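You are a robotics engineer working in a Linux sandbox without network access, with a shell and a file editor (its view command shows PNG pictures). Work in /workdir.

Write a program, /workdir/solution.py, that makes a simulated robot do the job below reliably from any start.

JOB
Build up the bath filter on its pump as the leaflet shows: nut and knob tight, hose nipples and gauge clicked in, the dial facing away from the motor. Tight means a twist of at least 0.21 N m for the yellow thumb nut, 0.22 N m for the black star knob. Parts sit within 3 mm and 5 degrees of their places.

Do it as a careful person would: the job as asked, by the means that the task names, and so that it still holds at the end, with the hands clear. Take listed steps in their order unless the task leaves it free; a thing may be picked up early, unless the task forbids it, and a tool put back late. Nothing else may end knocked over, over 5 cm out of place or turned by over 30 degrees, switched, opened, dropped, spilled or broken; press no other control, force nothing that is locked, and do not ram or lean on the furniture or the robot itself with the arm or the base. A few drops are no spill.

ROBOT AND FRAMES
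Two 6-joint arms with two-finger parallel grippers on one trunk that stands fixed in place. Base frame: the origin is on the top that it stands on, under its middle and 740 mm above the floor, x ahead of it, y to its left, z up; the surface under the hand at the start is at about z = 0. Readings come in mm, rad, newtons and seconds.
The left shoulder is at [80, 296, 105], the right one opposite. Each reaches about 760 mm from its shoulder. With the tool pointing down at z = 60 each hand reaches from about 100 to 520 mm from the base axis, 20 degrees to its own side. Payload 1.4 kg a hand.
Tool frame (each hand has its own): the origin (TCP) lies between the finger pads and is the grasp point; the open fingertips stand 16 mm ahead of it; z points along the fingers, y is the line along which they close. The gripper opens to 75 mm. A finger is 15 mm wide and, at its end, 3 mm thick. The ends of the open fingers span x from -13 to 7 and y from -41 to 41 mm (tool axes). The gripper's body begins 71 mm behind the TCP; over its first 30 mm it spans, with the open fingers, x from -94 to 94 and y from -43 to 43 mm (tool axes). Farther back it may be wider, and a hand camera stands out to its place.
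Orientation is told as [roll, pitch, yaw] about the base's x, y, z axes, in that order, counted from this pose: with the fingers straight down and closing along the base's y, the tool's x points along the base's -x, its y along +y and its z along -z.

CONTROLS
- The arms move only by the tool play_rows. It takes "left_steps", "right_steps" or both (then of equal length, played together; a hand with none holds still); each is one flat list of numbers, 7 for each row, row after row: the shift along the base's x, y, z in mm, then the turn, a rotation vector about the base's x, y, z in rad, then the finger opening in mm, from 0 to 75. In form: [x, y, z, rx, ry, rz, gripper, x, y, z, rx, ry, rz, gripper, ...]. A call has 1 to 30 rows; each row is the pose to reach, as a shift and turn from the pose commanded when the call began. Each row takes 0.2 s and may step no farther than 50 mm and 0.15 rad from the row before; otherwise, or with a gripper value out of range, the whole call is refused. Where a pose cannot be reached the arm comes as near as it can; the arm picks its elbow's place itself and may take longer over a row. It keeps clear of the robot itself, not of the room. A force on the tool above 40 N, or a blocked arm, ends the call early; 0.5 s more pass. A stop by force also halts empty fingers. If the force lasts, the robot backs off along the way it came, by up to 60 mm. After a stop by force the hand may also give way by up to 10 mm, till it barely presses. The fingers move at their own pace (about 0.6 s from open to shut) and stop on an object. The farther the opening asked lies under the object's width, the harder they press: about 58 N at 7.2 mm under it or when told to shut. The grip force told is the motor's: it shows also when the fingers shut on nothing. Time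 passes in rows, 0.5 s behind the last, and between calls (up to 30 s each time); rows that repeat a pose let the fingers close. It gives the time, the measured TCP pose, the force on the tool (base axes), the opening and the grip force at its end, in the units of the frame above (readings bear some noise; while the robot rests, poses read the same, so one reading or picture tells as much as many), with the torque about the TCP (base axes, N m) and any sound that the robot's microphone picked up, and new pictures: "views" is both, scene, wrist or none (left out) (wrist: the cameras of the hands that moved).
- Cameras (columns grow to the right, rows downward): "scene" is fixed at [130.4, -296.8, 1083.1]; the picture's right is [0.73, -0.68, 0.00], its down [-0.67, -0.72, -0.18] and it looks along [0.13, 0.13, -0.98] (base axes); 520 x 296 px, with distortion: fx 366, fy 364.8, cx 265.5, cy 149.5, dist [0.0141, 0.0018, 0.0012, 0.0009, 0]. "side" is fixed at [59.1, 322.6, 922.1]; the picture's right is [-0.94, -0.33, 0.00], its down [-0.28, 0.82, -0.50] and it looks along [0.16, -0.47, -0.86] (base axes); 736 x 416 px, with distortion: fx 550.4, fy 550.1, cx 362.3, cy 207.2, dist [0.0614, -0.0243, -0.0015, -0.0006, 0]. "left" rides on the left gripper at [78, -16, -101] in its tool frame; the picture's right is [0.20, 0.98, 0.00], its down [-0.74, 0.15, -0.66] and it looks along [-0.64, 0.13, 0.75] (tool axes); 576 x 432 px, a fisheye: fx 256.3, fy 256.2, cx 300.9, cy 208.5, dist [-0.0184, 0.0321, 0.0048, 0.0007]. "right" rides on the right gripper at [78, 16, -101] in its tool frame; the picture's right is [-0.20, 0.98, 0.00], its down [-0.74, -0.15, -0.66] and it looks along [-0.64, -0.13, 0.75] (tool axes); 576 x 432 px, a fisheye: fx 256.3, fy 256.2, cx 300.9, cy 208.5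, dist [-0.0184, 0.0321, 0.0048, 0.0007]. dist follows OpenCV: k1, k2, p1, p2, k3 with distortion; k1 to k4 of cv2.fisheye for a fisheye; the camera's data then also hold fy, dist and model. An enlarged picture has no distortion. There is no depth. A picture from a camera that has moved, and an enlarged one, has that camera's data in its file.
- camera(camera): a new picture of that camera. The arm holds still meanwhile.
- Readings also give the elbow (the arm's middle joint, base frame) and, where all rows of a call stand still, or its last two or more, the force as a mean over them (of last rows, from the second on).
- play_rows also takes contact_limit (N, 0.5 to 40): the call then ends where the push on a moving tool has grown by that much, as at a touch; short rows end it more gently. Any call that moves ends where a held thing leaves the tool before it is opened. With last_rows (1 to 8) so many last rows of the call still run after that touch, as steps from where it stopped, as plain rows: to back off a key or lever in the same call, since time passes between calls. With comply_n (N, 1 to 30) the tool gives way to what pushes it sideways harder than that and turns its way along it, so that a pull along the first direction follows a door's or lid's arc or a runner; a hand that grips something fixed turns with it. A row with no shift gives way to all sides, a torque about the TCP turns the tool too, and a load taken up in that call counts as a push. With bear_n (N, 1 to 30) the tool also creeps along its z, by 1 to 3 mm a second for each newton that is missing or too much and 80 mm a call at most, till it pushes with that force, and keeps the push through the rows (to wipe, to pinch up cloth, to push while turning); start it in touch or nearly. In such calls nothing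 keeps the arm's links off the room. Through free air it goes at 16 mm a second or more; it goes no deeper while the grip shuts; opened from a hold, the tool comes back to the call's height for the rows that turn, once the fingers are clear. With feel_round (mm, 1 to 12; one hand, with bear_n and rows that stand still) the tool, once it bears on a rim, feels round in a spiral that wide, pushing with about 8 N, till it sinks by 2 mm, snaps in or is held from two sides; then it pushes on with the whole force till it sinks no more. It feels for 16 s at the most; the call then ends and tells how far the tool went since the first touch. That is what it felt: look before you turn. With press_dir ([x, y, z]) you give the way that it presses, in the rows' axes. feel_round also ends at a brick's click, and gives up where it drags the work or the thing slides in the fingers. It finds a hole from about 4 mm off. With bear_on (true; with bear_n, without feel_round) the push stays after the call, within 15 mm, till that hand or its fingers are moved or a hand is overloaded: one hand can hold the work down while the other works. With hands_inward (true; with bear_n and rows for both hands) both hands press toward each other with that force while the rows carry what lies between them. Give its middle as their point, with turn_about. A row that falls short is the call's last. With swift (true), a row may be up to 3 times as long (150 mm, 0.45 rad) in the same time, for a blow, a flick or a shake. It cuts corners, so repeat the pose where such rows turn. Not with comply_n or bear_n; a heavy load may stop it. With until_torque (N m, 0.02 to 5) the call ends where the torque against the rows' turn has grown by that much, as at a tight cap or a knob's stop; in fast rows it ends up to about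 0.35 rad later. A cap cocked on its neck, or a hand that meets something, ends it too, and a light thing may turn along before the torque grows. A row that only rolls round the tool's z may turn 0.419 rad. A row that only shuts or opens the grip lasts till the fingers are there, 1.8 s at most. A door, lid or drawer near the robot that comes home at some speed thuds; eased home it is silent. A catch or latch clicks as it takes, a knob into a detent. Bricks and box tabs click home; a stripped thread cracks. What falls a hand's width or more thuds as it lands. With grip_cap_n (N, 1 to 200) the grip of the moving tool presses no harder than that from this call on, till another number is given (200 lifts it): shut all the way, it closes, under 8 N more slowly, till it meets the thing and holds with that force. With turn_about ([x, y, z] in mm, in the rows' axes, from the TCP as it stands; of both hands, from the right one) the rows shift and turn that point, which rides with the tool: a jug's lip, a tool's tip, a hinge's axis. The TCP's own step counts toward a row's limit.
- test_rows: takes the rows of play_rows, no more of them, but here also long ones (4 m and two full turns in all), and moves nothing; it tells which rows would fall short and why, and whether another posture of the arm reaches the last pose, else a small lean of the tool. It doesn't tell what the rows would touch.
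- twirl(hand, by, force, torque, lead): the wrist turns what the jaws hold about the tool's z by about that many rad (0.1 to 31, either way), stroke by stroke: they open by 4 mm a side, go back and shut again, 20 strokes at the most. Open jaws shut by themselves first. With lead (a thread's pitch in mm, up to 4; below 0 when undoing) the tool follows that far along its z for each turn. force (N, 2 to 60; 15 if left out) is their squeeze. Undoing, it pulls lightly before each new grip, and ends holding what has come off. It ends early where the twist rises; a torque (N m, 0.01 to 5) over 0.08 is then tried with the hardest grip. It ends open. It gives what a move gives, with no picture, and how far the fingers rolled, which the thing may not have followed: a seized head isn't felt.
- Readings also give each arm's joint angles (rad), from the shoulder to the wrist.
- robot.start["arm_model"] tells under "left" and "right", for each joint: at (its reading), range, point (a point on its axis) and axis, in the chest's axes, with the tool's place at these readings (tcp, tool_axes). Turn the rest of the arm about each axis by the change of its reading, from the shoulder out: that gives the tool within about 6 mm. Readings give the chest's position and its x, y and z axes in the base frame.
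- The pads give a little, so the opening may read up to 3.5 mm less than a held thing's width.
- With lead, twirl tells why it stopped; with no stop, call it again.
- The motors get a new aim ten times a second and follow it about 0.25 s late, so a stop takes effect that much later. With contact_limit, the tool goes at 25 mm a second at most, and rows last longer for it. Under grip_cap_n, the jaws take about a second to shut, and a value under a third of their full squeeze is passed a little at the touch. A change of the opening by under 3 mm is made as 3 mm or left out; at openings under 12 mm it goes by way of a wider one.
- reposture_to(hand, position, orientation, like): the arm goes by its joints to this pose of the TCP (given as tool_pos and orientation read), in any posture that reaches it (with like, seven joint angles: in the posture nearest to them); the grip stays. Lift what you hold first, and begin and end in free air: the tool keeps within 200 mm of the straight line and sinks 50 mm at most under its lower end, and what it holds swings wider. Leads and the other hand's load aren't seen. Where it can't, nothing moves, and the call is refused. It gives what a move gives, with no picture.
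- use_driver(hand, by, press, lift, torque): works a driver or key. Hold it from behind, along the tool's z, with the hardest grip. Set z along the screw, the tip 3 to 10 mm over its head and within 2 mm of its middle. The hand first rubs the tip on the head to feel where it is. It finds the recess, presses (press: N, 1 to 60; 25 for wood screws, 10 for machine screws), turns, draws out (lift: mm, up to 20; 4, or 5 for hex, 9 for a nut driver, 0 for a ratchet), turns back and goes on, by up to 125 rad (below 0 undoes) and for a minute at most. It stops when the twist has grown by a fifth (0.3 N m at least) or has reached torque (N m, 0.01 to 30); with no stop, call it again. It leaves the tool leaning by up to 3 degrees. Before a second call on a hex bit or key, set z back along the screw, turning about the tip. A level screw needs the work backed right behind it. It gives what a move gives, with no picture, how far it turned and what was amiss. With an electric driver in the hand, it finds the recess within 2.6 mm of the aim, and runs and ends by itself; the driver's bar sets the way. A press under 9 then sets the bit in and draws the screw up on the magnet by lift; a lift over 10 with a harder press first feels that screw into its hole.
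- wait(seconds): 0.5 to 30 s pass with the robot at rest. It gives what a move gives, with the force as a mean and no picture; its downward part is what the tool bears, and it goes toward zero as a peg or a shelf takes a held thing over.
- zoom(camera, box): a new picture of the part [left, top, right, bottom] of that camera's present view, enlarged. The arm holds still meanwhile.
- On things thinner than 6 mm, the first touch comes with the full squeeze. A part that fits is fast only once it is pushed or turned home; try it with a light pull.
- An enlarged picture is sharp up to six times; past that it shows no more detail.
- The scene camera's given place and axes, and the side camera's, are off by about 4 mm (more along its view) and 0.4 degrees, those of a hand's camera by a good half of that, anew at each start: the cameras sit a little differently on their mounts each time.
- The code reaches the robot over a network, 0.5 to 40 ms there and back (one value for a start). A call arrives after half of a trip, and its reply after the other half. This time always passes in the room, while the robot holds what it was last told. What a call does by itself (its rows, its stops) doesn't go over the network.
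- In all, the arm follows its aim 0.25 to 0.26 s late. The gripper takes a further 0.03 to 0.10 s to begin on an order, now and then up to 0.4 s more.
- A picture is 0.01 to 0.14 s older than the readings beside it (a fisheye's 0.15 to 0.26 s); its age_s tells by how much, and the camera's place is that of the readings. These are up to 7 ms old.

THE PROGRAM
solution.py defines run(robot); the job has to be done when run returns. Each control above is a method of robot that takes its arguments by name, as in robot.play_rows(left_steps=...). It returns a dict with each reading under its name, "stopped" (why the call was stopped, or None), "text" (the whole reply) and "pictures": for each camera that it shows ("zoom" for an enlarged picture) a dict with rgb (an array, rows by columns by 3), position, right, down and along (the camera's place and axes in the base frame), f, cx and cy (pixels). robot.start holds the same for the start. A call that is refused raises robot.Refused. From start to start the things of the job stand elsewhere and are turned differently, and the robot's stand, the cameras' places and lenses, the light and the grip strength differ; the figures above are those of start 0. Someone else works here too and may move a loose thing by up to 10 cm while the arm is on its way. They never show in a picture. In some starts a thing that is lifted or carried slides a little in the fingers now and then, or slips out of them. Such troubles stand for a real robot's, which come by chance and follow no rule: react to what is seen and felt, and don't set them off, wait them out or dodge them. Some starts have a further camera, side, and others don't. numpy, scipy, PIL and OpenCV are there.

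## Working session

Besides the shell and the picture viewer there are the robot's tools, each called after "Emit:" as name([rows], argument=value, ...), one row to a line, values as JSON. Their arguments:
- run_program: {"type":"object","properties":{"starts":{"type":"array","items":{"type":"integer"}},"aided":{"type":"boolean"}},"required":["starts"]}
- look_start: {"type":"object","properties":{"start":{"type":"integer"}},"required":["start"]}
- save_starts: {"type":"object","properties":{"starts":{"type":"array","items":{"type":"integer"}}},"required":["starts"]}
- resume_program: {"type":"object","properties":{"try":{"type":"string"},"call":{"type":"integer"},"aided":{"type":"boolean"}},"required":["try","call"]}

Start 0 reads:
t: 0.0
left_tool_pos: [299.5, 242.0, 133.3]
left_orientation: [-0.004, 0.002, -0.004]
left_force: [0.8, -0.2, -1.2]
left_wrist_torque: [0.04, -0.01, -0.01]
left_grip_width: 74.9
left_finger_force: 0.0
left_joint angles: [0.201, 0.066, 0.0, 1.724, 1.353, 1.567, 0.197]
left_elbow: [97.1, 292.0, 368.0]
right_tool_pos: [399.0, -297.9, 130.6]
right_orientation: [0.003, -0.005, -0.004]
right_force: [-0.1, 1.1, -0.9]
right_wrist_torque: [0.03, 0.02, -0.02]
right_grip_width: 74.9
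right_finger_force: 0.1
right_joint angles: [0.003, 0.433, 0.0, 1.272, 1.431, 1.567, 0.007]
right_elbow: [191.0, -299.1, 345.0]
chest position: [0.1, -0.1, 105.0]
chest axes: [[1.0, 0.0, 0.0], [0.0, 1.0, 0.0], [0.0, 0.0, 1.0]]
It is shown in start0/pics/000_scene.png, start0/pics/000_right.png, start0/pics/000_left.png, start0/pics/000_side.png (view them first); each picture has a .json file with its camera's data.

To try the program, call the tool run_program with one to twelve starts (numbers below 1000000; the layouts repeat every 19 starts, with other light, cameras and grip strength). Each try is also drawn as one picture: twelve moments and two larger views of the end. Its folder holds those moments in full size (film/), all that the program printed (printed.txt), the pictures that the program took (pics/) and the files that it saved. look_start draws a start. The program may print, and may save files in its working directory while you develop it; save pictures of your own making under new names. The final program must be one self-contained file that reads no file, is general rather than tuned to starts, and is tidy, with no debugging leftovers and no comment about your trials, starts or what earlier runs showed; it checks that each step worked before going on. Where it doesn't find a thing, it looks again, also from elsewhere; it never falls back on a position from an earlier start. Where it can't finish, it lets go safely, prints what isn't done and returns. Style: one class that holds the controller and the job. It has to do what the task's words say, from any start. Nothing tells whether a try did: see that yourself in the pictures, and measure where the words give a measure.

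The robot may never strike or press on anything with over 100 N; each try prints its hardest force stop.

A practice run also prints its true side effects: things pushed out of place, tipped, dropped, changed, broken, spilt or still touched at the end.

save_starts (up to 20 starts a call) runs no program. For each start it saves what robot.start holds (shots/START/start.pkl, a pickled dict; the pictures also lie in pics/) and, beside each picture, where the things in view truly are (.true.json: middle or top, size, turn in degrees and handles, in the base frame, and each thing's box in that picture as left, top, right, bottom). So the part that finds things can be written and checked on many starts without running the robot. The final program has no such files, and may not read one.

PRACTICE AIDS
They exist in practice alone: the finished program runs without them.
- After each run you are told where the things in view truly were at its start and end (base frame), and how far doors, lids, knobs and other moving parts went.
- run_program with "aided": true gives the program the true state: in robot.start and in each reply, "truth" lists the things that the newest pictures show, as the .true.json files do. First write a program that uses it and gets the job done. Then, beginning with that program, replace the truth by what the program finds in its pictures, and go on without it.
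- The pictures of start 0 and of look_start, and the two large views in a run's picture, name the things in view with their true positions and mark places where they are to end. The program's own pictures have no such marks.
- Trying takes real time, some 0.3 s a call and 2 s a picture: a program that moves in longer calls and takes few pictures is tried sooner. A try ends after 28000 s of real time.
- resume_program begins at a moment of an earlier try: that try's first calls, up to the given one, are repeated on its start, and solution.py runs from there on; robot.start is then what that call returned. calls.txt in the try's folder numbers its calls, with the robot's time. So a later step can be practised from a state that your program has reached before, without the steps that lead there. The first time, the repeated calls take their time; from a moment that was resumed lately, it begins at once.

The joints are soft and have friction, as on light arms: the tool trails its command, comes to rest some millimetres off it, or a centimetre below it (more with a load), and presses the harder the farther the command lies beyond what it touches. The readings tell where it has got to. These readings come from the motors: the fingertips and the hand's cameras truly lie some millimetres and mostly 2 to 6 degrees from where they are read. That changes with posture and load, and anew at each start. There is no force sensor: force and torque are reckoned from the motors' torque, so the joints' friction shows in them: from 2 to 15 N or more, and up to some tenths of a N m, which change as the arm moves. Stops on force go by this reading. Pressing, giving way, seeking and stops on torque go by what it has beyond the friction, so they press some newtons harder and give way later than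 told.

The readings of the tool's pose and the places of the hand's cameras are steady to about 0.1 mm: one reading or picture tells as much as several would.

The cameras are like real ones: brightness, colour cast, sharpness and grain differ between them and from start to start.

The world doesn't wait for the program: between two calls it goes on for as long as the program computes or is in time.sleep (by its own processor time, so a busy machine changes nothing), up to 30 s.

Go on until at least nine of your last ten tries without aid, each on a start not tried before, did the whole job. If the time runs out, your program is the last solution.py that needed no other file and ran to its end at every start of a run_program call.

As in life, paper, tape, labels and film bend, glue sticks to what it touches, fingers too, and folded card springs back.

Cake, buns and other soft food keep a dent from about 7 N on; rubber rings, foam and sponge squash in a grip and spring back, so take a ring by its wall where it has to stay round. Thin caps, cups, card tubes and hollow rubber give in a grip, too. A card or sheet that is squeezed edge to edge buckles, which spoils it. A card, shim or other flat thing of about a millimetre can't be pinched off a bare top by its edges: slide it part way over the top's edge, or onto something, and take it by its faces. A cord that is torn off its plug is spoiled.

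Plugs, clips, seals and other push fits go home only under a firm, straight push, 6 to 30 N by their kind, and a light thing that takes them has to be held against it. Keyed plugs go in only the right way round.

```bash
cd /workdir; ls -laR . | head -60; nproc; free -g; python3 -c "import cv2, scipy, numpy; print(cv2.__version__, scipy.__version__, numpy.__version__)"; python3 --version
```

```text
.:
total 16
drwxr-xr-x  4 agent agent 4096 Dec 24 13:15 .
drwxr-xr-x 22 root  root  4096 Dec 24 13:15 ..
drwxr-xr-x  2 agent agent 4096 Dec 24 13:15 pics
drwxr-xr-x  3 agent agent 4096 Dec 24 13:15 start0

./pics:
total 8
drwxr-xr-x 2 agent agent 4096 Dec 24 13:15 .
drwxr-xr-x 4 agent agent 4096 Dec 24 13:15 ..

./start0:
total 12
drwxr-xr-x 3 agent agent 4096 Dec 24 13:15 .
drwxr-xr-x 4 agent agent 4096 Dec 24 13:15 ..
drwxr-xr-x 2 agent agent 4096 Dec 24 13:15 pics

./start0/pics:
total 1440
drwxr-xr-x 2 agent agent   4096 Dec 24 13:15 .
drwxr-xr-x 3 agent agent   4096 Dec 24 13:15 ..
-rw-r--r-- 1 agent agent    272 Jan  1  1970 000_left.json
-rw-r--r-- 1 agent agent 378904 Jan  1  1970 000_left.png
-rw-r--r-- 1 agent agent    272 Jan  1  1970 000_right.json
-rw-r--r-- 1 agent agent 354543 Jan  1  1970 000_right.png
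-rw-r--r-- 1 agent agent    272 Jan  1  1970 000_scene.json
-rw-r--r-- 1 agent agent 225782 Jan  1  1970 000_scene.png
-rw-r--r-- 1 agent agent    274 Jan  1  1970 000_side.json
-rw-r--r-- 1 agent agent 481517 Jan  1  1970 000_side.png
2
               total        used        free      shared  buff/cache   available
Mem:               3           0           3           0           0           3
Swap:              0           0           0
4.12.0 1.16.1 2.3.5
Python 3.13.15
```

View /workdir/start0/pics/000_scene.png

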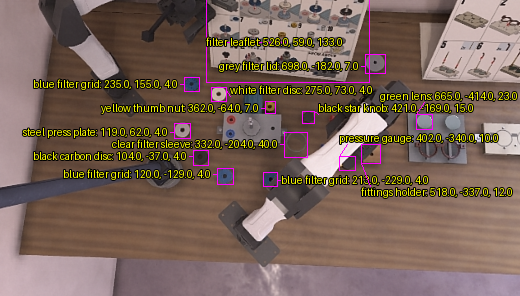

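View /workdir/start0/pics/000_side.png

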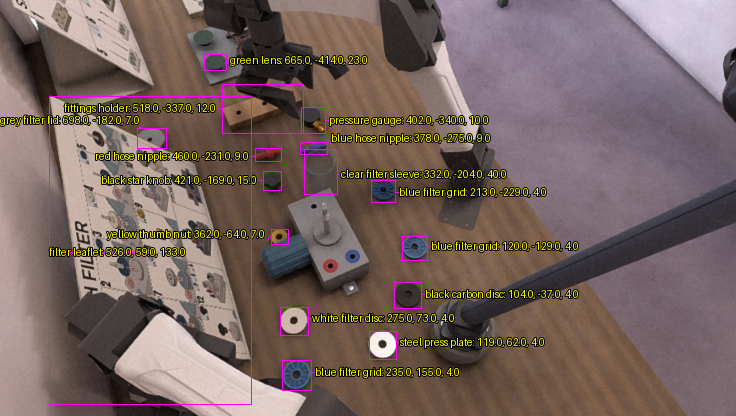

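View /workdir/start0/pics/000_left.png

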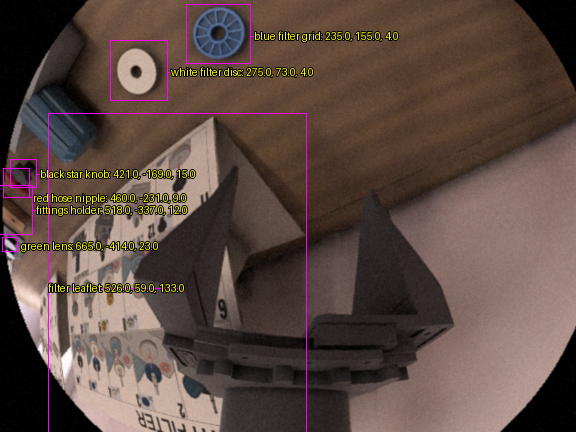

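View /workdir/start0/pics/000_right.png

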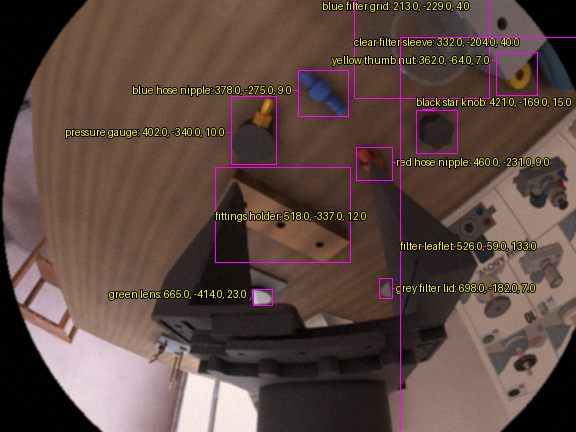

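Emit:
save_starts(starts=[0,1,2,3,4,5,6,7,8,9,10,11,12,13,14,15,16,17,18])

```text
shots/0: start.pkl, pics/000_scene.true.json, pics/000_right.true.json, pics/000_left.true.json, pics/000_side.true.json
shots/1: start.pkl, pics/000_scene.true.json, pics/000_right.true.json, pics/000_left.true.json, pics/000_side.true.json
shots/2: start.pkl, pics/000_scene.true.json, pics/000_right.true.json, pics/000_left.true.json, pics/000_side.true.json
shots/3: start.pkl, pics/000_scene.true.json, pics/000_right.true.json, pics/000_left.true.json, pics/000_side.true.json
shots/4: start.pkl, pics/000_scene.true.json, pics/000_right.true.json, pics/000_left.true.json, pics/000_side.true.json
shots/5: start.pkl, pics/000_scene.true.json, pics/000_right.true.json, pics/000_left.true.json, pics/000_side.true.json
shots/6: start.pkl, pics/000_scene.true.json, pics/000_right.true.json, pics/000_left.true.json, pics/000_side.true.json
shots/7: start.pkl, pics/000_scene.true.json, pics/000_right.true.json, pics/000_left.true.json, pics/000_side.true.json
shots/8: start.pkl, pics/000_scene.true.json, pics/000_right.true.json, pics/000_left.true.json, pics/000_side.true.json
shots/9: start.pkl, pics/000_scene.true.json, pics/000_right.true.json, pics/000_left.true.json, pics/000_side.true.json
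shots/10: start.pkl, pics/000_scene.true.json, pics/000_right.true.json, pics/000_left.true.json, pics/000_side.true.json
shots/11: start.pkl, pics/000_scene.true.json, pics/000_right.true.json, pics/000_left.true.json, pics/000_side.true.json
shots/12: start.pkl, pics/000_scene.true.json, pics/000_right.true.json, pics/000_left.true.json, pics/000_side.true.json
shots/13: start.pkl, pics/000_scene.true.json, pics/000_right.true.json, pics/000_left.true.json, pics/000_side.true.json
shots/14: start.pkl, pics/000_scene.true.json, pics/000_right.true.json, pics/000_left.true.json, pics/000_side.true.json
shots/15: start.pkl, pics/000_scene.true.json, pics/000_right.true.json, pics/000_left.true.json, pics/000_side.true.json
shots/16: start.pkl, pics/000_scene.true.json, pics/000_right.true.json, pics/000_left.true.json, pics/000_side.true.json
shots/17: start.pkl, pics/000_scene.true.json, pics/000_right.true.json, pics/000_left.true.json, pics/000_side.true.json
shots/18: start.pkl, pics/000_scene.true.json, pics/000_right.true.json, pics/000_left.true.json, pics/000_side.true.json
```

```bash
cd /workdir; cat start0/pics/*.json; ls -R shots | head -40
```

```text
{"position": [220.9, 226.7, 233.8], "right": [-0.2001, 0.9797, -0.0032], "down": [0.7411, 0.1535, 0.6536], "along": [0.6409, 0.1284, -0.7568], "f": 256.3, "cx": 300.9, "cy": 208.5, "fy": 256.2, "dist": [-0.0184, 0.0321, 0.0048, 0.0007], "model": "fisheye", "age_s": 0.246}{"position": [321.4, -281.0, 229.9], "right": [0.2054, 0.9787, 0.0043], "down": [0.7352, -0.1573, 0.6594], "along": [0.646, -0.1322, -0.7518], "f": 256.3, "cx": 300.9, "cy": 208.5, "fy": 256.2, "dist": [-0.0184, 0.0321, 0.0048, 0.0007], "model": "fisheye", "age_s": 0.173}{"position": [130.4, -296.8, 1083.1], "right": [0.7304, -0.683, 0.0], "down":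 [-0.6715, -0.718, -0.1832], "along": [0.1251, 0.1338, -0.9831], "f": 366.0, "cx": 265.5, "cy": 149.5, "fy": 364.8, "dist": [0.0141, 0.0018, 0.0012, 0.0009, 0], "model": "radial", "age_s": 0.102}{"position": [59.1, 322.6, 922.1], "right": [-0.9449, -0.3273, 0.0], "down": [-0.2831, 0.8172, -0.502], "along": [0.1643, -0.4743, -0.8649], "f": 550.4, "cx": 362.3, "cy": 207.2, "fy": 550.1, "dist": [0.0614, -0.0243, -0.0015, -0.0006, 0], "model": "radial", "age_s": 0.096}shots:
0
1
10
11
12
13
14
15
16
17
18
2
3
4
5
6
7
8
9

shots/0:
pics
start.pkl

shots/0/pics:
000_left.json
000_left.png
000_left.true.json
000_right.json
000_right.png
000_right.true.json
000_scene.json
000_scene.png
000_scene.true.json
000_side.json
000_side.png
000_side.true.json

shots/1:
```

```bash
cd /workdir; for c in scene side left right; do echo == $c; cat shots/0/pics/000_$c.true.json; echo; done; python3 -c "
import pickle
d=pickle.load(open('shots/0/start.pkl','rb'))
for k,v in d.items():
    if k=='pictures':
        for c,p in v.items(): print(c,{kk:(vv if kk!='rgb' else vv.shape) for kk,vv in p.items()})
    else: print(k,':',v)
"
```

```text
== scene
{"time_s": 0.0, "things": [{"name": "blue filter grid", "centre": [235.0, 155.0, 4.0], "size": [46.0, 44.0, 8.0], "yaw": -136.0, "tilt": 0, "foot_top_z": [0.0, 8.0], "box": [184, 77, 199, 91]}, {"name": "white filter disc", "centre": [275.0, 73.0, 4.0], "size": [46.0, 44.0, 8.0], "yaw": 167.0, "tilt": 0, "foot_top_z": [0.0, 8.0], "box": [211, 87, 226, 101]}, {"name": "blue filter grid", "centre": [213.0, -229.0, 4.0], "size": [46.0, 44.0, 8.0], "yaw": -59.0, "tilt": 0, "foot_top_z": [0.0, 8.0], "box": [263, 172, 277, 186]}, {"name": "black carbon disc", "centre": [104.0, -37.0, 4.0], "size": [46.0, 44.0, 8.0], "yaw": -87.0, "tilt": 0, "foot_top_z":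 [0.0, 8.0], "box": [193, 150, 208, 165]}, {"name": "blue filter grid", "centre": [120.0, -129.0, 4.0], "size": [46.0, 44.0, 8.0], "yaw": 117.0, "tilt": 0, "foot_top_z": [0.0, 8.0], "box": [217, 168, 233, 184]}, {"name": "steel press plate", "centre": [119.0, 62.0, 4.0], "size": [46.0, 44.0, 8.0], "yaw": 55.0, "tilt": 0, "foot_top_z": [0.0, 8.0], "box": [174, 123, 190, 138]}, {"name": "clear filter sleeve", "centre": [332.0, -204.0, 40.0], "size": [59.0, 58.0, 80.0], "yaw": 79.0, "tilt": 0, "foot_top_z": [0.0, 80.0], "box": [284, 132, 307, 157]}, {"name": "grey filter lid", "centre": [698.0, -182.0, 7.0], "size": [59.0, 59.0, 14.0], "yaw": -46.0, "tilt": 0, "foot_top_z": [0.0, 14.0], "box": [365, 54, 385, 73]}, {"name": "yellow thumb nut", "centre": [362.0, -64.0, 7.0], "size": [31.0, 31.0, 14.0], "yaw": -63.0, "tilt": 0, "foot_top_z": [0.0, 14.0], "box": [265, 101, 275, 113]}, {"name": "black star knob", "centre": [421.0, -169.0, 15.0], "size": [34.0, 34.0, 29.0], "yaw": 26.0, "tilt": 0, "foot_top_z": [0.0, 29.0], "box": [302, 111, 314, 123]}, {"name": "red hose nipple", "centre": [460.0, -231.0, 9.0], "size": [19.0, 19.0, 54.0], "yaw": 123.0, "tilt": 91, "foot_top_z": [-2.0, 20.0]}, {"name": "blue hose nipple", "centre": [378.0, -275.0, 9.0], "size": [19.0, 19.0, 54.0], "yaw": -44.0, "tilt": 91, "foot_top_z": [-1.0, 20.0]}, {"name": "pressure gauge", "centre": [402.0, -340.0, 10.0], "size": [40.0, 20.0, 66.0], "yaw": 56.0, "tilt": 90, "foot_top_z": [0.0, 20.0], "box": [339, 156, 355, 170]}, {"name": "fittings holder", "centre": [518.0, -337.0, 12.0], "size": [50.0, 160.0, 23.0], "yaw": -45.0, "tilt": 0, "foot_top_z": [0.0, 23.0], "box": [361, 144, 380, 163]}, {"name": "filter leaflet", "centre": [526.0, 59.0, 133.0], "size": [420.0, 193.0, 265.0], "yaw": -49.0, "tilt":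 0, "foot_top_z": [0.0, 265.0], "box": [206, -1, 369, 82]}, {"name": "green lens", "centre": [665.0, -414.0, 23.0], "size": [46.0, 46.0, 2.0], "yaw": -45.0, "tilt": 0, "foot_top_z": [22.0, 24.0], "box": [416, 114, 432, 129]}]}
== side
{"time_s": 0.0, "things": [{"name": "blue filter grid", "centre": [235.0, 155.0, 4.0], "size": [46.0, 44.0, 8.0], "yaw": -136.0, "tilt": 0, "foot_top_z": [0.0, 8.0], "box": [282, 360, 311, 390]}, {"name": "white filter disc", "centre": [275.0, 73.0, 4.0], "size": [46.0, 44.0, 8.0], "yaw": 167.0, "tilt": 0, "foot_top_z": [0.0, 8.0], "box": [280, 307, 308, 335]}, {"name": "blue filter grid", "centre": [213.0, -229.0, 4.0], "size": [46.0, 44.0, 8.0], "yaw": -59.0, "tilt": 0, "foot_top_z": [0.0, 8.0], "box": [371, 180, 395, 202]}, {"name": "black carbon disc", "centre": [104.0, -37.0, 4.0], "size": [46.0, 44.0, 8.0], "yaw": -87.0, "tilt": 0, "foot_top_z": [0.0, 8.0], "box": [394, 282, 421, 308]}, {"name": "blue filter grid", "centre": [120.0, -129.0, 4.0], "size": [46.0, 44.0, 8.0], "yaw": 117.0, "tilt": 0, "foot_top_z": [0.0, 8.0], "box": [402, 236, 427, 260]}, {"name": "steel press plate", "centre": [119.0, 62.0, 4.0], "size": [46.0, 44.0, 8.0], "yaw": 55.0, "tilt": 0, "foot_top_z": [0.0, 8.0], "box": [369, 331, 396, 359]}, {"name": "clear filter sleeve", "centre": [332.0, -204.0, 40.0], "size": [59.0, 58.0, 80.0], "yaw": 79.0, "tilt": 0, "foot_top_z": [0.0, 80.0], "box": [304, 149, 337, 194]}, {"name": "grey filter lid", "centre": [698.0, -182.0, 7.0], "size": [59.0, 59.0, 14.0], "yaw": -46.0, "tilt": 0, "foot_top_z": [0.0, 14.0], "box": [137, 128, 166, 148]}, {"name": "yellow thumb nut", "centre": [362.0, -64.0, 7.0], "size": [31.0, 31.0, 14.0], "yaw": -63.0, "tilt": 0, "foot_top_z": [0.0, 14.0], "box": [271, 229, 288, 244]}, {"name": "black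 star knob", "centre": [421.0, -169.0, 15.0], "size": [34.0, 34.0, 29.0], "yaw": 26.0, "tilt": 0, "foot_top_z": [0.0, 29.0], "box": [263, 171, 281, 190]}, {"name": "red hose nipple", "centre": [460.0, -231.0, 9.0], "size": [19.0, 19.0, 54.0], "yaw": 123.0, "tilt": 91, "foot_top_z": [-2.0, 20.0], "box": [255, 148, 281, 161]}, {"name": "blue hose nipple", "centre": [378.0, -275.0, 9.0], "size": [19.0, 19.0, 54.0], "yaw": -44.0, "tilt": 91, "foot_top_z": [-1.0, 20.0], "box": [300, 142, 327, 154]}, {"name": "pressure gauge", "centre": [402.0, -340.0, 10.0], "size": [40.0, 20.0, 66.0], "yaw": 56.0, "tilt": 90, "foot_top_z": [0.0, 20.0], "box": [301, 107, 325, 133]}, {"name": "fittings holder", "centre": [518.0, -337.0, 12.0], "size": [50.0, 160.0, 23.0], "yaw": -45.0, "tilt": 0, "foot_top_z": [0.0, 23.0], "box": [222, 84, 303, 133]}, {"name": "filter leaflet", "centre": [526.0, 59.0, 133.0], "size": [420.0, 193.0, 265.0], "yaw": -49.0, "tilt": 0, "foot_top_z": [0.0, 265.0], "box": [49, 96, 251, 404]}, {"name": "green lens", "centre": [665.0, -414.0, 23.0], "size": [46.0, 46.0, 2.0], "yaw": -45.0, "tilt": 0, "foot_top_z": [22.0, 24.0], "box": [204, 54, 226, 70]}]}
== left
{"time_s": 0.0, "things": [{"name": "blue filter grid", "centre": [235.0, 155.0, 4.0], "size": [46.0, 44.0, 8.0], "yaw": -136.0, "tilt": 0, "foot_top_z": [0.0, 8.0], "box": [186, 4, 250, 63]}, {"name": "white filter disc", "centre": [275.0, 73.0, 4.0], "size": [46.0, 44.0, 8.0], "yaw": 167.0, "tilt": 0, "foot_top_z": [0.0, 8.0], "box": [110, 40, 167, 100]}, {"name": "blue filter grid", "centre": [213.0, -229.0, 4.0], "size": [46.0, 44.0, 8.0], "yaw": -59.0, "tilt": 0, "foot_top_z": [0.0, 8.0]}, {"name": "black carbon disc", "centre": [104.0, -37.0, 4.0], "size": [46.0, 44.0, 8.0], "yaw": -87.0, "tilt": 0, "foot_top_z":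 [0.0, 8.0]}, {"name": "blue filter grid", "centre": [120.0, -129.0, 4.0], "size": [46.0, 44.0, 8.0], "yaw": 117.0, "tilt": 0, "foot_top_z": [0.0, 8.0]}, {"name": "steel press plate", "centre": [119.0, 62.0, 4.0], "size": [46.0, 44.0, 8.0], "yaw": 55.0, "tilt": 0, "foot_top_z": [0.0, 8.0]}, {"name": "clear filter sleeve", "centre": [332.0, -204.0, 40.0], "size": [59.0, 58.0, 80.0], "yaw": 79.0, "tilt": 0, "foot_top_z": [0.0, 80.0]}, {"name": "grey filter lid", "centre": [698.0, -182.0, 7.0], "size": [59.0, 59.0, 14.0], "yaw": -46.0, "tilt": 0, "foot_top_z": [0.0, 14.0]}, {"name": "yellow thumb nut", "centre": [362.0, -64.0, 7.0], "size": [31.0, 31.0, 14.0], "yaw": -63.0, "tilt": 0, "foot_top_z": [0.0, 14.0]}, {"name": "black star knob", "centre": [421.0, -169.0, 15.0], "size": [34.0, 34.0, 29.0], "yaw": 26.0, "tilt": 0, "foot_top_z": [0.0, 29.0], "box": [10, 159, 36, 187]}, {"name": "red hose nipple", "centre": [460.0, -231.0, 9.0], "size": [19.0, 19.0, 54.0], "yaw": 123.0, "tilt": 91, "foot_top_z": [-2.0, 20.0], "box": [3, 168, 29, 197]}, {"name": "blue hose nipple", "centre": [378.0, -275.0, 9.0], "size": [19.0, 19.0, 54.0], "yaw": -44.0, "tilt": 91, "foot_top_z": [-1.0, 20.0]}, {"name": "pressure gauge", "centre": [402.0, -340.0, 10.0], "size": [40.0, 20.0, 66.0], "yaw": 56.0, "tilt": 90, "foot_top_z": [0.0, 20.0]}, {"name": "fittings holder", "centre": [518.0, -337.0, 12.0], "size": [50.0, 160.0, 23.0], "yaw": -45.0, "tilt": 0, "foot_top_z": [0.0, 23.0], "box": [-2, 185, 32, 234]}, {"name": "filter leaflet", "centre": [526.0, 59.0, 133.0], "size": [420.0, 193.0, 265.0], "yaw": -49.0, "tilt": 0, "foot_top_z": [0.0, 265.0], "box": [48, 113, 306, 461]}, {"name": "green lens", "centre": [665.0, -414.0, 23.0], "size": [46.0, 46.0, 2.0], "yaw": -45.0, "tilt": 0, "foot_top_z":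 [22.0, 24.0], "box": [2, 237, 17, 251]}]}
== right
{"time_s": 0.0, "things": [{"name": "blue filter grid", "centre": [235.0, 155.0, 4.0], "size": [46.0, 44.0, 8.0], "yaw": -136.0, "tilt": 0, "foot_top_z": [0.0, 8.0]}, {"name": "white filter disc", "centre": [275.0, 73.0, 4.0], "size": [46.0, 44.0, 8.0], "yaw": 167.0, "tilt": 0, "foot_top_z": [0.0, 8.0]}, {"name": "blue filter grid", "centre": [213.0, -229.0, 4.0], "size": [46.0, 44.0, 8.0], "yaw": -59.0, "tilt": 0, "foot_top_z": [0.0, 8.0], "box": [322, -94, 388, -63]}, {"name": "black carbon disc", "centre": [104.0, -37.0, 4.0], "size": [46.0, 44.0, 8.0], "yaw": -87.0, "tilt": 0, "foot_top_z": [0.0, 8.0]}, {"name": "blue filter grid", "centre": [120.0, -129.0, 4.0], "size": [46.0, 44.0, 8.0], "yaw": 117.0, "tilt": 0, "foot_top_z": [0.0, 8.0]}, {"name": "steel press plate", "centre": [119.0, 62.0, 4.0], "size": [46.0, 44.0, 8.0], "yaw": 55.0, "tilt": 0, "foot_top_z": [0.0, 8.0]}, {"name": "clear filter sleeve", "centre": [332.0, -204.0, 40.0], "size": [59.0, 58.0, 80.0], "yaw": 79.0, "tilt": 0, "foot_top_z": [0.0, 80.0], "box": [354, -19, 489, 98]}, {"name": "grey filter lid", "centre": [698.0, -182.0, 7.0], "size": [59.0, 59.0, 14.0], "yaw": -46.0, "tilt": 0, "foot_top_z": [0.0, 14.0], "box": [379, 278, 392, 298]}, {"name": "yellow thumb nut", "centre": [362.0, -64.0, 7.0], "size": [31.0, 31.0, 14.0], "yaw": -63.0, "tilt": 0, "foot_top_z": [0.0, 14.0], "box": [496, 52, 537, 95]}, {"name": "black star knob", "centre": [421.0, -169.0, 15.0], "size": [34.0, 34.0, 29.0], "yaw": 26.0, "tilt": 0, "foot_top_z": [0.0, 29.0], "box": [416, 110, 457, 153]}, {"name": "red hose nipple", "centre": [460.0, -231.0, 9.0], "size": [19.0, 19.0, 54.0], "yaw": 123.0, "tilt": 91, "foot_top_z": [-2.0, 20.0], "box": [356, 147, 392, 180]}, {"name":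 "blue hose nipple", "centre": [378.0, -275.0, 9.0], "size": [19.0, 19.0, 54.0], "yaw": -44.0, "tilt": 91, "foot_top_z": [-1.0, 20.0], "box": [298, 70, 348, 116]}, {"name": "pressure gauge", "centre": [402.0, -340.0, 10.0], "size": [40.0, 20.0, 66.0], "yaw": 56.0, "tilt": 90, "foot_top_z": [0.0, 20.0], "box": [231, 96, 276, 164]}, {"name": "fittings holder", "centre": [518.0, -337.0, 12.0], "size": [50.0, 160.0, 23.0], "yaw": -45.0, "tilt": 0, "foot_top_z": [0.0, 23.0], "box": [215, 167, 350, 262]}, {"name": "filter leaflet", "centre": [526.0, 59.0, 133.0], "size": [420.0, 193.0, 265.0], "yaw": -49.0, "tilt": 0, "foot_top_z": [0.0, 265.0], "box": [400, 37, 590, 458]}, {"name": "green lens", "centre": [665.0, -414.0, 23.0], "size": [46.0, 46.0, 2.0], "yaw": -45.0, "tilt": 0, "foot_top_z": [22.0, 24.0], "box": [253, 289, 272, 305]}]}
stopped : None
text : t: 0.0
left_tool_pos: [299.5, 242.0, 133.3]
left_orientation: [-0.004, 0.002, -0.004]
left_force: [0.8, -0.2, -1.2]
left_wrist_torque: [0.04, -0.01, -0.01]
left_grip_width: 74.9
left_finger_force: 0.0
left_joint angles: [0.201, 0.066, 0.0, 1.724, 1.353, 1.567, 0.197]
left_elbow: [97.1, 292.0, 368.0]
right_tool_pos: [399.0, -297.9, 130.6]
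right_orientation: [0.003, -0.005, -0.004]
right_force: [-0.1, 1.1, -0.9]
right_wrist_torque: [0.03, 0.02, -0.02]
right_grip_width: 74.9
right_finger_force: 0.1
right_joint angles: [0.003, 0.433, 0.0, 1.272, 1.431, 1.567, 0.007]
right_elbow: [191.0, -299.1, 345.0]
chest position: [0.1, -0.1, 105.0]
chest axes: [[1.0, 0.0, 0.0], [0.0, 1.0, 0.0], [0.0, 0.0, 1.0]]
t : 0.0
left_tool_pos : [299.5, 242.0, 133.3]
left_orientation : [-0.004, 0.002, -0.004]
left_force : [0.8, -0.2, -1.2]
left_wrist_torque : [0.04, -0.01, -0.01]
left_grip_width : 74.9
left_finger_force : 0.0
left_joint angles : [0.201, 0.066, 0.0, 1.724, 1.353, 1.567, 0.197]
left_elbow : [97.1, 292.0, 368.0]
right_tool_pos : [399.0, -297.9, 130.6]
right_orientation : [0.003, -0.005, -0.004]
right_force : [-0.1, 1.1, -0.9]
right_wrist_torque : [0.03, 0.02, -0.02]
right_grip_width : 74.9
right_finger_force : 0.1
right_joint angles : [0.003, 0.433, 0.0, 1.272, 1.431, 1.567, 0.007]
right_elbow : [191.0, -299.1, 345.0]
chest position : [0.1, -0.1, 105.0]
chest axes : [[1.0, 0.0, 0.0], [0.0, 1.0, 0.0], [0.0, 0.0, 1.0]]
scene {'position': array([ 130.4, -296.8, 1083.1]), 'right': array([ 0.7304, -0.683 ,  0.    ]), 'down': array([-0.6715, -0.718 , -0.1832]), 'along': array([ 0.1251,  0.1338, -0.9831]), 'f': 366.0, 'cx': 265.5, 'cy': 149.5, 'fy': 364.8, 'dist': array([0.0141, 0.0018, 0.0012, 0.0009, 0.    ]), 'model': 'radial', 'age_s': 0.102, 'rgb': (296, 520, 3)}
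right {'position': array([ 321.4, -281. ,  229.9]), 'right': array([0.2054, 0.9787, 0.0043]), 'down': array([ 0.7352, -0.1573,  0.6594]), 'along': array([ 0.646 , -0.1322, -0.7518]), 'f': 256.3, 'cx': 300.9, 'cy': 208.5, 'fy': 256.2, 'dist': array([-0.0184,  0.0321,  0.0048,  0.0007]), 'model': 'fisheye', 'age_s': 0.173, 'rgb': (432, 576, 3)}
left {'position': array([220.9, 226.7, 233.8]), 'right': array([-0.2001,  0.9797, -0.0032]), 'down': array([0.7411, 0.1535, 0.6536]), 'along': array([ 0.6409,  0.1284, -0.7568]), 'f': 256.3, 'cx': 300.9, 'cy': 208.5, 'fy': 256.2, 'dist': array([-0.0184,  0.0321,  0.0048,  0.0007]), 'model': 'fisheye', 'age_s': 0.246, 'rgb': (432, 576, 3)}
side {'position': array([ 59.1, 322.6, 922.1]), 'right': array([-0.9449, -0.3273,  0.    ]), 'down': array([-0.2831,  0.8172, -0.502 ]), 'along': array([ 0.1643, -0.4743, -0.8649]), 'f': 550.4, 'cx': 362.3, 'cy': 207.2, 'fy': 550.1, 'dist': array([ 0.0614, -0.0243, -0.0015, -0.0006,  0.    ]), 'model': 'radial', 'age_s': 0.096, 'rgb': (416, 736, 3)}
arm_model : {'left': {'at': [0.20001, 0.06702, 0.0, 1.72421, 1.35193, 1.56713, 0.19635], 'range': [[-2.58309, 3.01942], [-1.53589, 2.05949], [0.0, 0.0], [0.03491, 3.05433], [-1.53589, 1.53589], [0.03491, 3.10669], [-2.05949, 2.05949]], 'point': [[60.0, 300.0, -40.9], [79.6, 296.0, 0.0], [79.6, 296.0, 0.0], [96.9, 292.5, 263.4], [344.1, 242.4, 268.4], [382.7, 234.6, 194.4], [343.9, 242.3, 159.1]], 'axis': [[0.0, 0.0, -1.0], [0.1987, 0.9801, 0.0], [0.0, 0.0, 0.0], [0.1987, 0.9801, 0.0], [0.1987, 0.9801, 0.0], [0.9801, -0.1987, -0.0014], [0.0021, 0.0034, 1.0]], 'slides': [False, False, False, False, False, False, False], 'tcp': [299.6, 242.0, 28.2], 'tool_axes': [[-1.0, 0.0037, 0.0021], [0.0037, 1.0, -0.0034], [-0.0021, -0.0034, -1.0]]}, 'right': {'at': [0.00419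, 0.43354, 0.0, 1.27147, 1.43065, 1.56731, 0.00716], 'range': [[-2.58309, 3.01942], [-1.53589, 2.05949], [0.0, 0.0], [0.03491, 3.05433], [-1.53589, 1.53589], [0.03491, 3.10669], [-2.05949, 2.05949]], 'point': [[60.0, -300.0, -40.9], [80.0, -299.9, 0.0], [80.0, -299.9, 0.0], [190.9, -299.4, 239.6], [441.7, -298.4, 266.3], [481.7, -298.3, 192.5], [442.4, -298.3, 157.0]], 'axis': [[0.0, 0.0, 1.0], [-0.0041, 1.0, 0.0], [0.0, 0.0, 0.0], [-0.0041, 1.0, 0.0], [-0.0041, 1.0, 0.0], [-1.0, -0.0041, -0.0058], [0.0058, 0.0036, -1.0]], 'slides': [False, False, False, False, False, False, False], 'tcp': [399.1, -297.7, 25.7], 'tool_axes': [[-1.0, 0.0031, -0.0057], [0.0031, 1.0, 0.0036], [0.0058, 0.0036, -1.0]]}}
```

```bash
cd /workdir; mkdir -p tools view; cat > tools/montage.py <<'E'
import sys, cv2, numpy as np
def montage(files, cols, scale=1.0, out='view/m.png', labels=None):
    ims=[]
    for i,f in enumerate(files):
        im=cv2.imread(f) if isinstance(f,str) else f.copy()
        if im is None: im=np.zeros((100,100,3),np.uint8)
        im=cv2.resize(im,None,fx=scale,fy=scale,interpolation=cv2.INTER_CUBIC if scale>1 else cv2.INTER_AREA)
        t=labels[i] if labels else (f[-28:] if isinstance(f,str) else str(i))
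        cv2.putText(im,t,(4,14),cv2.FONT_HERSHEY_SIMPLEX,0.45,(0,255,255),1)
        ims.append(im)
    h=max(i.shape[0] for i in ims); w=max(i.shape[1] for i in ims)
    rows=(len(ims)+cols-1)//cols
    M=np.zeros((rows*h,cols*w,3),np.uint8)
    for k,im in enumerate(ims):
        r,c=divmod(k,cols); M[r*h:r*h+im.shape[0],c*w:c*w+im.shape[1]]=im
    cv2.imwrite(out,M)
if __name__=='__main__':
    montage(sys.argv[4:],int(sys.argv[2]),float(sys.argv[3]),sys.argv[1])
E
python3 tools/montage.py view/m1.png 3 1.2 $(for i in 0 1 2 3 4 5 6 7 8; do echo shots/$i/pics/000_scene.png; done)
python3 tools/montage.py view/m2.png 3 1.2 $(for i in 9 10 11 12 13 14 15 16 17 18; do echo shots/$i/pics/000_scene.png; done)
python3 - <<'E'
import json,pickle
for s in range(19):
    d=json.load(open(f'/workdir/shots/{s}/pics/000_scene.true.json'))
    p=pickle.load(open(f'/workdir/shots/{s}/start.pkl','rb'))
    print(s, p['left_tool_pos'],p['right_tool_pos'],p['pictures']['scene']['position'],p['pictures']['scene']['rgb'].shape,p['pictures']['scene']['f'], list(p['pictures']))
    print('   ','; '.join(f"{t['name'].split()[0][:5]}-{t['name'].split()[-1][:5]} {int(t['centre'][0])},{int(t['centre'][1])},{int(t['centre'][2])} y{int(t['yaw'])} t{t['tilt']}" for t in d['things']))
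E
```

```text
0 [299.5, 242.0, 133.3] [399.0, -297.9, 130.6] [ 130.4 -296.8 1083.1] (296, 520, 3) 366.0 ['scene', 'right', 'left', 'side']
    blue-grid 235,155,4 y-136 t0; white-disc 275,73,4 y167 t0; blue-grid 213,-229,4 y-59 t0; black-disc 104,-37,4 y-87 t0; blue-grid 120,-129,4 y117 t0; steel-plate 119,62,4 y55 t0; clear-sleev 332,-204,40 y79 t0; grey-lid 698,-182,7 y-46 t0; yello-nut 362,-64,7 y-63 t0; black-knob 421,-169,15 y26 t0; red-nippl 460,-231,9 y123 t91; blue-nippl 378,-275,9 y-44 t91; press-gauge 402,-340,10 y56 t90; fitti-holde 518,-337,12 y-45 t0; filte-leafl 526,59,133 y-49 t0; green-lens 665,-414,23 y-45 t0
1 [398.6, 297.9, 128.7] [397.9, -297.8, 130.7] [-135.5  303.9 1160.9] (296, 520, 3) 361.2 ['scene', 'right', 'left', 'side']
    blue-grid 439,563,4 y-37 t0; white-disc 332,427,4 y-105 t0; blue-grid 241,237,4 y12 t0; black-disc 240,331,4 y163 t0; blue-grid 402,294,4 y-72 t0; steel-plate 242,138,4 y-64 t0; clear-sleev 440,60,40 y108 t0; grey-lid 489,-78,7 y-159 t0; yello-nut 399,-28,7 y-34 t0; black-knob 109,91,15 y21 t0; red-nippl 238,39,9 y-161 t91; blue-nippl 318,25,9 y-140 t91; press-gauge 168,-201,10 y-9 t90; green-lens 378,-363,23 y-90 t0; fitti-holde 328,-205,12 y-90 t0; lens-board 333,-405,11 y-90 t0
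2 [399.5, 297.7, 118.3] [398.2, -298.4, 130.8] [ 122.9 -320.4 1170.7] (296, 520, 3) 268.5 ['scene', 'right', 'left', 'side']
    blue-grid 193,-185,4 y-25 t0; white-disc 371,39,4 y89 t0; blue-grid 152,-108,4 y-161 t0; black-disc 386,-72,4 y5 t0; blue-grid 169,67,4 y-136 t0; steel-plate 314,108,4 y85 t0; clear-sleev 326,-392,40 y167 t0; grey-lid 91,-437,7 y-90 t0; yello-nut 149,-327,7 y84 t0; black-knob 193,-410,15 y29 t0; red-nippl 49,-515,9 y-162 t91; blue-nippl 467,-500,9 y34 t91; press-gauge 240,-628,10 y-176 t90; filte-leafl 582,-180,133 y-89 t0; fitti-holde 278,-555,12 y-90 t0; green-lens 328,-713,23 y-90 t0
3 [398.7, 297.8, 131.7] [399.0, -298.2, 130.8] [-211.6  169.2 1097.6] (296, 520, 3) 398.5 ['scene', 'right', 'left', 'side']
    blue-grid 149,512,4 y116 t0; white-disc 219,598,4 y-10 t0; blue-grid 309,415,4 y-38 t0; black-disc 211,304,4 y105 t0; blue-grid 396,356,4 y-14 t0; steel-plate 125,418,4 y-35 t0; clear-sleev 209,189,40 y115 t0; grey-lid 373,3,7 y121 t0; yello-nut 366,268,7 y-26 t0; black-knob 246,38,15 y-92 t0; red-nippl 364,133,9 y-48 t91; blue-nippl 186,58,9 y135 t91; press-gauge 91,135,10 y-93 t90; green-lens 328,-313,23 y-90 t0; green-lens 328,-397,23 y-90 t0; filte-leafl 559,220,133 y-91 t0
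4 [398.5, 297.7, 131.3] [398.7, -298.0, 130.6] [ 215.5   97.8 1515.9] (296, 520, 3) 351.2 ['scene', 'right', 'left', 'side']
    blue-grid 67,73,4 y169 t0; white-disc 184,-60,4 y-63 t0; blue-grid 127,152,4 y-123 t0; black-disc 189,68,4 y135 t0; blue-grid 303,-122,4 y48 t0; steel-plate 377,69,4 y-2 t0; clear-sleev 309,-303,40 y-148 t0; grey-lid 155,-194,7 y-67 t0; yello-nut 289,-414,7 y-117 t0; black-knob 88,-90,15 y-36 t0; red-nippl 0,-504,9 y178 t91; blue-nippl 173,-288,9 y174 t91; press-gauge 354,-548,10 y0 t90; filte-leafl 515,-256,133 y-91 t0; fitti-holde 228,-555,12 y-90 t0; green-lens 278,-713,23 y-90 t0
5 [398.3, 297.7, 132.6] [397.6, -298.0, 130.9] [-130.1 -482.6 1417.5] (296, 520, 3) 389.3 ['scene', 'right', 'left', 'side']
    blue-grid 140,56,4 y-30 t0; white-disc 125,184,4 y-10 t0; blue-grid 185,-99,4 y-16 t0; black-disc 252,101,4 y58 t0; blue-grid 402,-77,4 y-94 t0; steel-plate 296,16,4 y82 t0; clear-sleev 305,-444,40 y61 t0; grey-lid 192,-312,7 y21 t0; yello-nut 386,-326,7 y26 t0; black-knob 174,-204,15 y-95 t0; red-nippl 117,-406,9 y156 t91; blue-nippl 257,-380,9 y-116 t91; press-gauge 106,-537,10 y122 t90; filte-leafl 570,-192,133 y-87 t0; fitti-holde 278,-555,12 y-90 t0; green-lens 328,-713,23 y-90 t0
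6 [398.0, 297.6, 131.1] [399.6, -298.3, 130.5] [ 291.5 -391.2 1512.8] (296, 520, 3) 356.1 ['scene', 'right', 'left', 'side']
    blue-grid 373,142,4 y-111 t0; white-disc 205,157,4 y179 t0; blue-grid 290,88,4 y126 t0; black-disc 331,-44,4 y-154 t0; blue-grid 252,-175,4 y-42 t0; steel-plate 171,19,4 y152 t0; clear-sleev 440,-103,40 y-147 t0; grey-lid 163,-344,7 y162 t0; yello-nut 474,-266,7 y169 t0; black-knob 312,-369,15 y-77 t0; red-nippl 362,-412,9 y-161 t91; blue-nippl 206,-246,9 y-9 t91; press-gauge 233,-617,10 y83 t90; filte-leafl 630,-227,133 y-91 t0; fitti-holde 328,-555,12 y-90 t0; green-lens 378,-713,23 y-90 t0
7 [388.6, 219.4, 129.0] [398.6, -298.3, 125.1] [ 404.5 -368.3 1163.4] (296, 520, 3) 398.5 ['scene', 'right', 'left', 'side']
    blue-grid 207,-108,4 y-51 t0; white-disc -101,144,4 y-6 t0; blue-grid 261,143,4 y122 t0; black-disc 133,138,4 y-75 t0; blue-grid 117,-78,4 y72 t0; steel-plate 27,105,4 y-58 t0; clear-sleev 383,-50,40 y-133 t0; grey-lid 626,-117,7 y152 t0; yello-nut 223,-30,7 y99 t0; black-knob 395,127,15 y12 t0; red-nippl 474,151,9 y46 t91; blue-nippl 558,117,9 y-145 t91; press-gauge 768,232,10 y-152 t90; filte-leafl 423,340,133 y-4 t0; fitti-holde 705,28,12 y0 t0
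8 [398.2, 298.0, 131.9] [398.1, -297.9, 130.9] [ -77.7  188.2 1479. ] (296, 520, 3) 398.5 ['scene', 'right', 'left', 'side']
    blue-grid 177,359,4 y140 t0; white-disc 283,537,4 y78 t0; blue-grid 229,280,4 y-8 t0; black-disc 250,80,4 y-111 t0; blue-grid 301,440,4 y-125 t0; steel-plate 299,354,4 y-37 t0; clear-sleev 407,67,40 y-98 t0; grey-lid 318,-85,7 y-68 t0; yello-nut 245,170,7 y65 t0; black-knob 147,-89,15 y-14 t0; red-nippl 401,-275,9 y63 t91; blue-nippl 169,20,9 y-109 t91; press-gauge 211,-271,10 y79 t90; green-lens 378,-363,23 y-90 t0; fitti-holde 328,-205,12 y-90 t0; lens-board 333,-405,11 y-90 t0
9 [396.3, 297.6, 131.4] [399.3, -298.1, 130.5] [ -86.1 -264.3 1465. ] (296, 520, 3) 398.5 ['scene', 'right', 'left', 'side']
    blue-grid 172,104,4 y178 t0; white-disc 229,-40,4 y97 t0; blue-grid 258,-157,4 y-98 t0; black-disc 284,58,4 y176 t0; blue-grid 491,45,4 y35 t0; steel-plate 156,-148,4 y0 t0; clear-sleev 416,-282,40 y85 t0; grey-lid 282,-363,7 y-85 t0; yello-nut 476,-148,7 y-67 t0; black-knob 198,-356,15 y110 t0; red-nippl 370,-427,9 y87 t91; blue-nippl 86,-536,9 y-180 t91; press-gauge 235,-482,10 y-94 t90; filte-leafl 616,-252,133 y-91 t0; fitti-holde 328,-555,12 y-90 t0; green-lens 378,-713,23 y-90 t0
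10 [398.3, 297.4, 131.7] [397.3, -298.0, 131.0] [  38.9 -226.1 1085.3] (296, 520, 3) 327.6 ['scene', 'right', 'left', 'side']
    blue-grid 149,257,4 y127 t0; white-disc 158,365,4 y-43 t0; blue-grid 125,145,4 y-77 t0; black-disc 461,224,4 y16 t0; blue-grid 406,460,4 y78 t0; steel-plate 425,365,4 y-56 t0; clear-sleev 445,-6,40 y23 t0; grey-lid 102,53,7 y96 t0; yello-nut 315,307,7 y99 t0; black-knob 173,-189,15 y137 t0; red-nippl 256,59,9 y49 t91; blue-nippl 275,129,9 y-108 t91; press-gauge 416,95,10 y105 t90; green-lens 378,-363,23 y-90 t0; fitti-holde 328,-205,12 y-90 t0; lens-board 333,-405,11 y-90 t0
11 [398.3, 297.9, 131.9] [399.0, -297.9, 130.7] [ 126.4 -217.4 1111.8] (296, 520, 3) 282.6 ['scene', 'right', 'left', 'side']
    blue-grid 228,17,4 y136 t0; white-disc 50,98,4 y112 t0; blue-grid 147,-133,4 y-163 t0; black-disc 361,108,4 y137 t0; blue-grid 223,107,4 y-160 t0; steel-plate 325,-11,4 y-67 t0; clear-sleev 374,-386,40 y-19 t0; grey-lid 198,-347,7 y61 t0; yello-nut 180,-63,7 y163 t0; black-knob 195,-429,15 y127 t0; red-nippl 374,-277,9 y-22 t91; blue-nippl 307,-451,9 y168 t91; press-gauge 477,-414,10 y-132 t90; filte-leafl 545,-111,133 y-99 t0; fitti-holde 278,-555,12 y-90 t0; green-lens 328,-713,23 y-90 t0
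12 [399.6, 297.7, 119.4] [399.0, -298.1, 131.0] [ -96.   -56.2 1129.8] (296, 520, 3) 398.5 ['scene', 'right', 'left', 'side']
    blue-grid 317,189,4 y49 t0; white-disc 234,88,4 y102 t0; blue-grid 91,-128,4 y2 t0; black-disc 365,1,4 y90 t0; blue-grid 193,-38,4 y47 t0; steel-plate 189,-165,4 y-141 t0; clear-sleev 422,-277,40 y170 t0; grey-lid 340,-349,7 y2 t0; yello-nut 100,-484,7 y107 t0; black-knob 162,-394,15 y-65 t0; red-nippl 416,-401,9 y67 t91; blue-nippl 214,-252,9 y175 t91; press-gauge 527,-516,10 y-72 t90; filte-leafl 575,-175,133 y-88 t0; fitti-holde 278,-555,12 y-90 t0; green-lens 328,-713,23 y-90 t0
13 [398.9, 297.6, 128.9] [398.1, -298.2, 130.9] [-101.3    9.1 1118.8] (296, 520, 3) 360.8 ['scene', 'right', 'left', 'side']
    blue-grid 422,94,4 y-157 t0; white-disc 470,247,4 y-121 t0; blue-grid 305,272,4 y148 t0; black-disc 340,608,4 y-4 t0; blue-grid 228,255,4 y157 t0; steel-plate 247,395,4 y46 t0; clear-sleev 258,145,40 y103 t0; grey-lid 423,-124,7 y178 t0; yello-nut 148,-246,7 y17 t0; black-knob 186,43,15 y163 t0; red-nippl 83,-92,9 y-144 t91; blue-nippl 293,22,9 y163 t91; press-gauge 429,33,10 y-80 t90; green-lens 378,-363,23 y-90 t0; fitti-holde 328,-205,12 y-90 t0; lens-board 333,-405,11 y-90 t0
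14 [398.4, 297.6, 122.4] [399.8, -298.0, 130.5] [ -93.4 -323.8 1446.8] (296, 520, 3) 398.5 ['scene', 'right', 'left', 'side']
    blue-grid 134,142,4 y-180 t0; white-disc 382,89,4 y-81 t0; blue-grid 231,44,4 y98 t0; black-disc 479,172,4 y64 t0; blue-grid 307,109,4 y158 t0; steel-plate 209,-93,4 y-72 t0; clear-sleev 197,-240,40 y-174 t0; grey-lid 353,-314,7 y43 t0; yello-nut 174,-169,7 y-84 t0; black-knob 296,-423,15 y114 t0; red-nippl 126,-375,9 y144 t91; blue-nippl 137,-441,9 y70 t91; press-gauge 418,-475,10 y-120 t90; filte-leafl 543,-189,133 y-90 t0; fitti-holde 278,-555,12 y-90 t0; green-lens 328,-713,23 y-90 t0
15 [396.4, 298.2, 131.7] [398.7, -297.8, 130.8] [ 317.3  297.8 1574.2] (296, 520, 3) 345.4 ['scene', 'right', 'left', 'side']
    blue-grid 193,526,4 y-75 t0; white-disc 452,313,4 y159 t0; blue-grid 293,352,4 y-47 t0; black-disc 214,357,4 y-21 t0; blue-grid 366,371,4 y-82 t0; steel-plate 501,572,4 y178 t0; clear-sleev 255,177,40 y92 t0; grey-lid 325,-123,7 y-50 t0; yello-nut 297,-37,7 y66 t0; black-knob 259,100,15 y62 t0; red-nippl 424,-268,9 y-95 t91; blue-nippl 390,73,9 y-6 t91; press-gauge 134,121,10 y84 t90; green-lens 378,-363,23 y-90 t0; fitti-holde 328,-205,12 y-90 t0; lens-board 333,-405,11 y-90 t0
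16 [398.9, 297.8, 131.5] [396.7, -297.8, 131.2] [ -59.1 -123.6 1137.1] (296, 520, 3) 306.3 ['scene', 'right', 'left', 'side']
    blue-grid 215,567,4 y163 t0; white-disc 355,393,4 y-85 t0; blue-grid 323,470,4 y-26 t0; black-disc 218,278,4 y-144 t0; blue-grid 348,223,4 y118 t0; steel-plate -33,350,4 y-148 t0; clear-sleev 105,161,40 y81 t0; grey-lid 252,-85,7 y-58 t0; yello-nut 22,166,7 y103 t0; black-knob 78,-41,15 y-14 t0; red-nippl 146,49,9 y-88 t91; blue-nippl 322,26,9 y-17 t91; press-gauge 359,-157,10 y-109 t90; filte-leafl 513,187,133 y-88 t0; green-lens 278,-363,23 y-90 t0; green-lens 278,-447,23 y-90 t0
17 [398.4, 297.6, 131.6] [159.0, -539.6, 131.4] [ -28.1  126.9 1134.2] (296, 520, 3) 348.4 ['scene', 'right', 'left', 'side']
    blue-grid 281,50,4 y116 t0; white-disc 354,-116,4 y67 t0; blue-grid 198,197,4 y-86 t0; black-disc 115,-93,4 y151 t0; blue-grid 367,127,4 y177 t0; steel-plate 306,-25,4 y88 t0; clear-sleev 357,-284,40 y-13 t0; grey-lid 262,-420,7 y-158 t0; yello-nut 62,-451,7 y-78 t0; black-knob 477,-506,15 y65 t0; red-nippl 167,-484,9 y-90 t91; blue-nippl 184,-386,9 y163 t91; press-gauge 421,-594,10 y96 t90; fitti-holde 278,-555,12 y-90 t0; spect-frame 247,-755,24 y-90 t0; green-lens 328,-713,23 y-90 t0
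18 [398.3, 297.9, 131.9] [399.1, -299.6, 131.0] [ 351.2  286.1 1187.4] (296, 520, 3) 256.6 ['scene', 'right', 'left', 'side']
    blue-grid 317,501,4 y-136 t0; white-disc 228,454,4 y30 t0; blue-grid 398,255,4 y52 t0; black-disc 272,356,4 y167 t0; blue-grid 71,524,4 y105 t0; steel-plate 262,654,4 y-105 t0; clear-sleev 136,98,40 y-15 t0; grey-lid 505,-117,7 y129 t0; yello-nut 126,186,7 y177 t0; black-knob 78,-137,15 y-179 t0; red-nippl 125,-202,9 y-86 t91; blue-nippl 25,89,9 y-162 t91; press-gauge 274,52,10 y22 t90; green-lens 328,-313,23 y-90 t0; green-lens 328,-397,23 y-90 t0; lens-board 283,-355,11 y-90 t0
```

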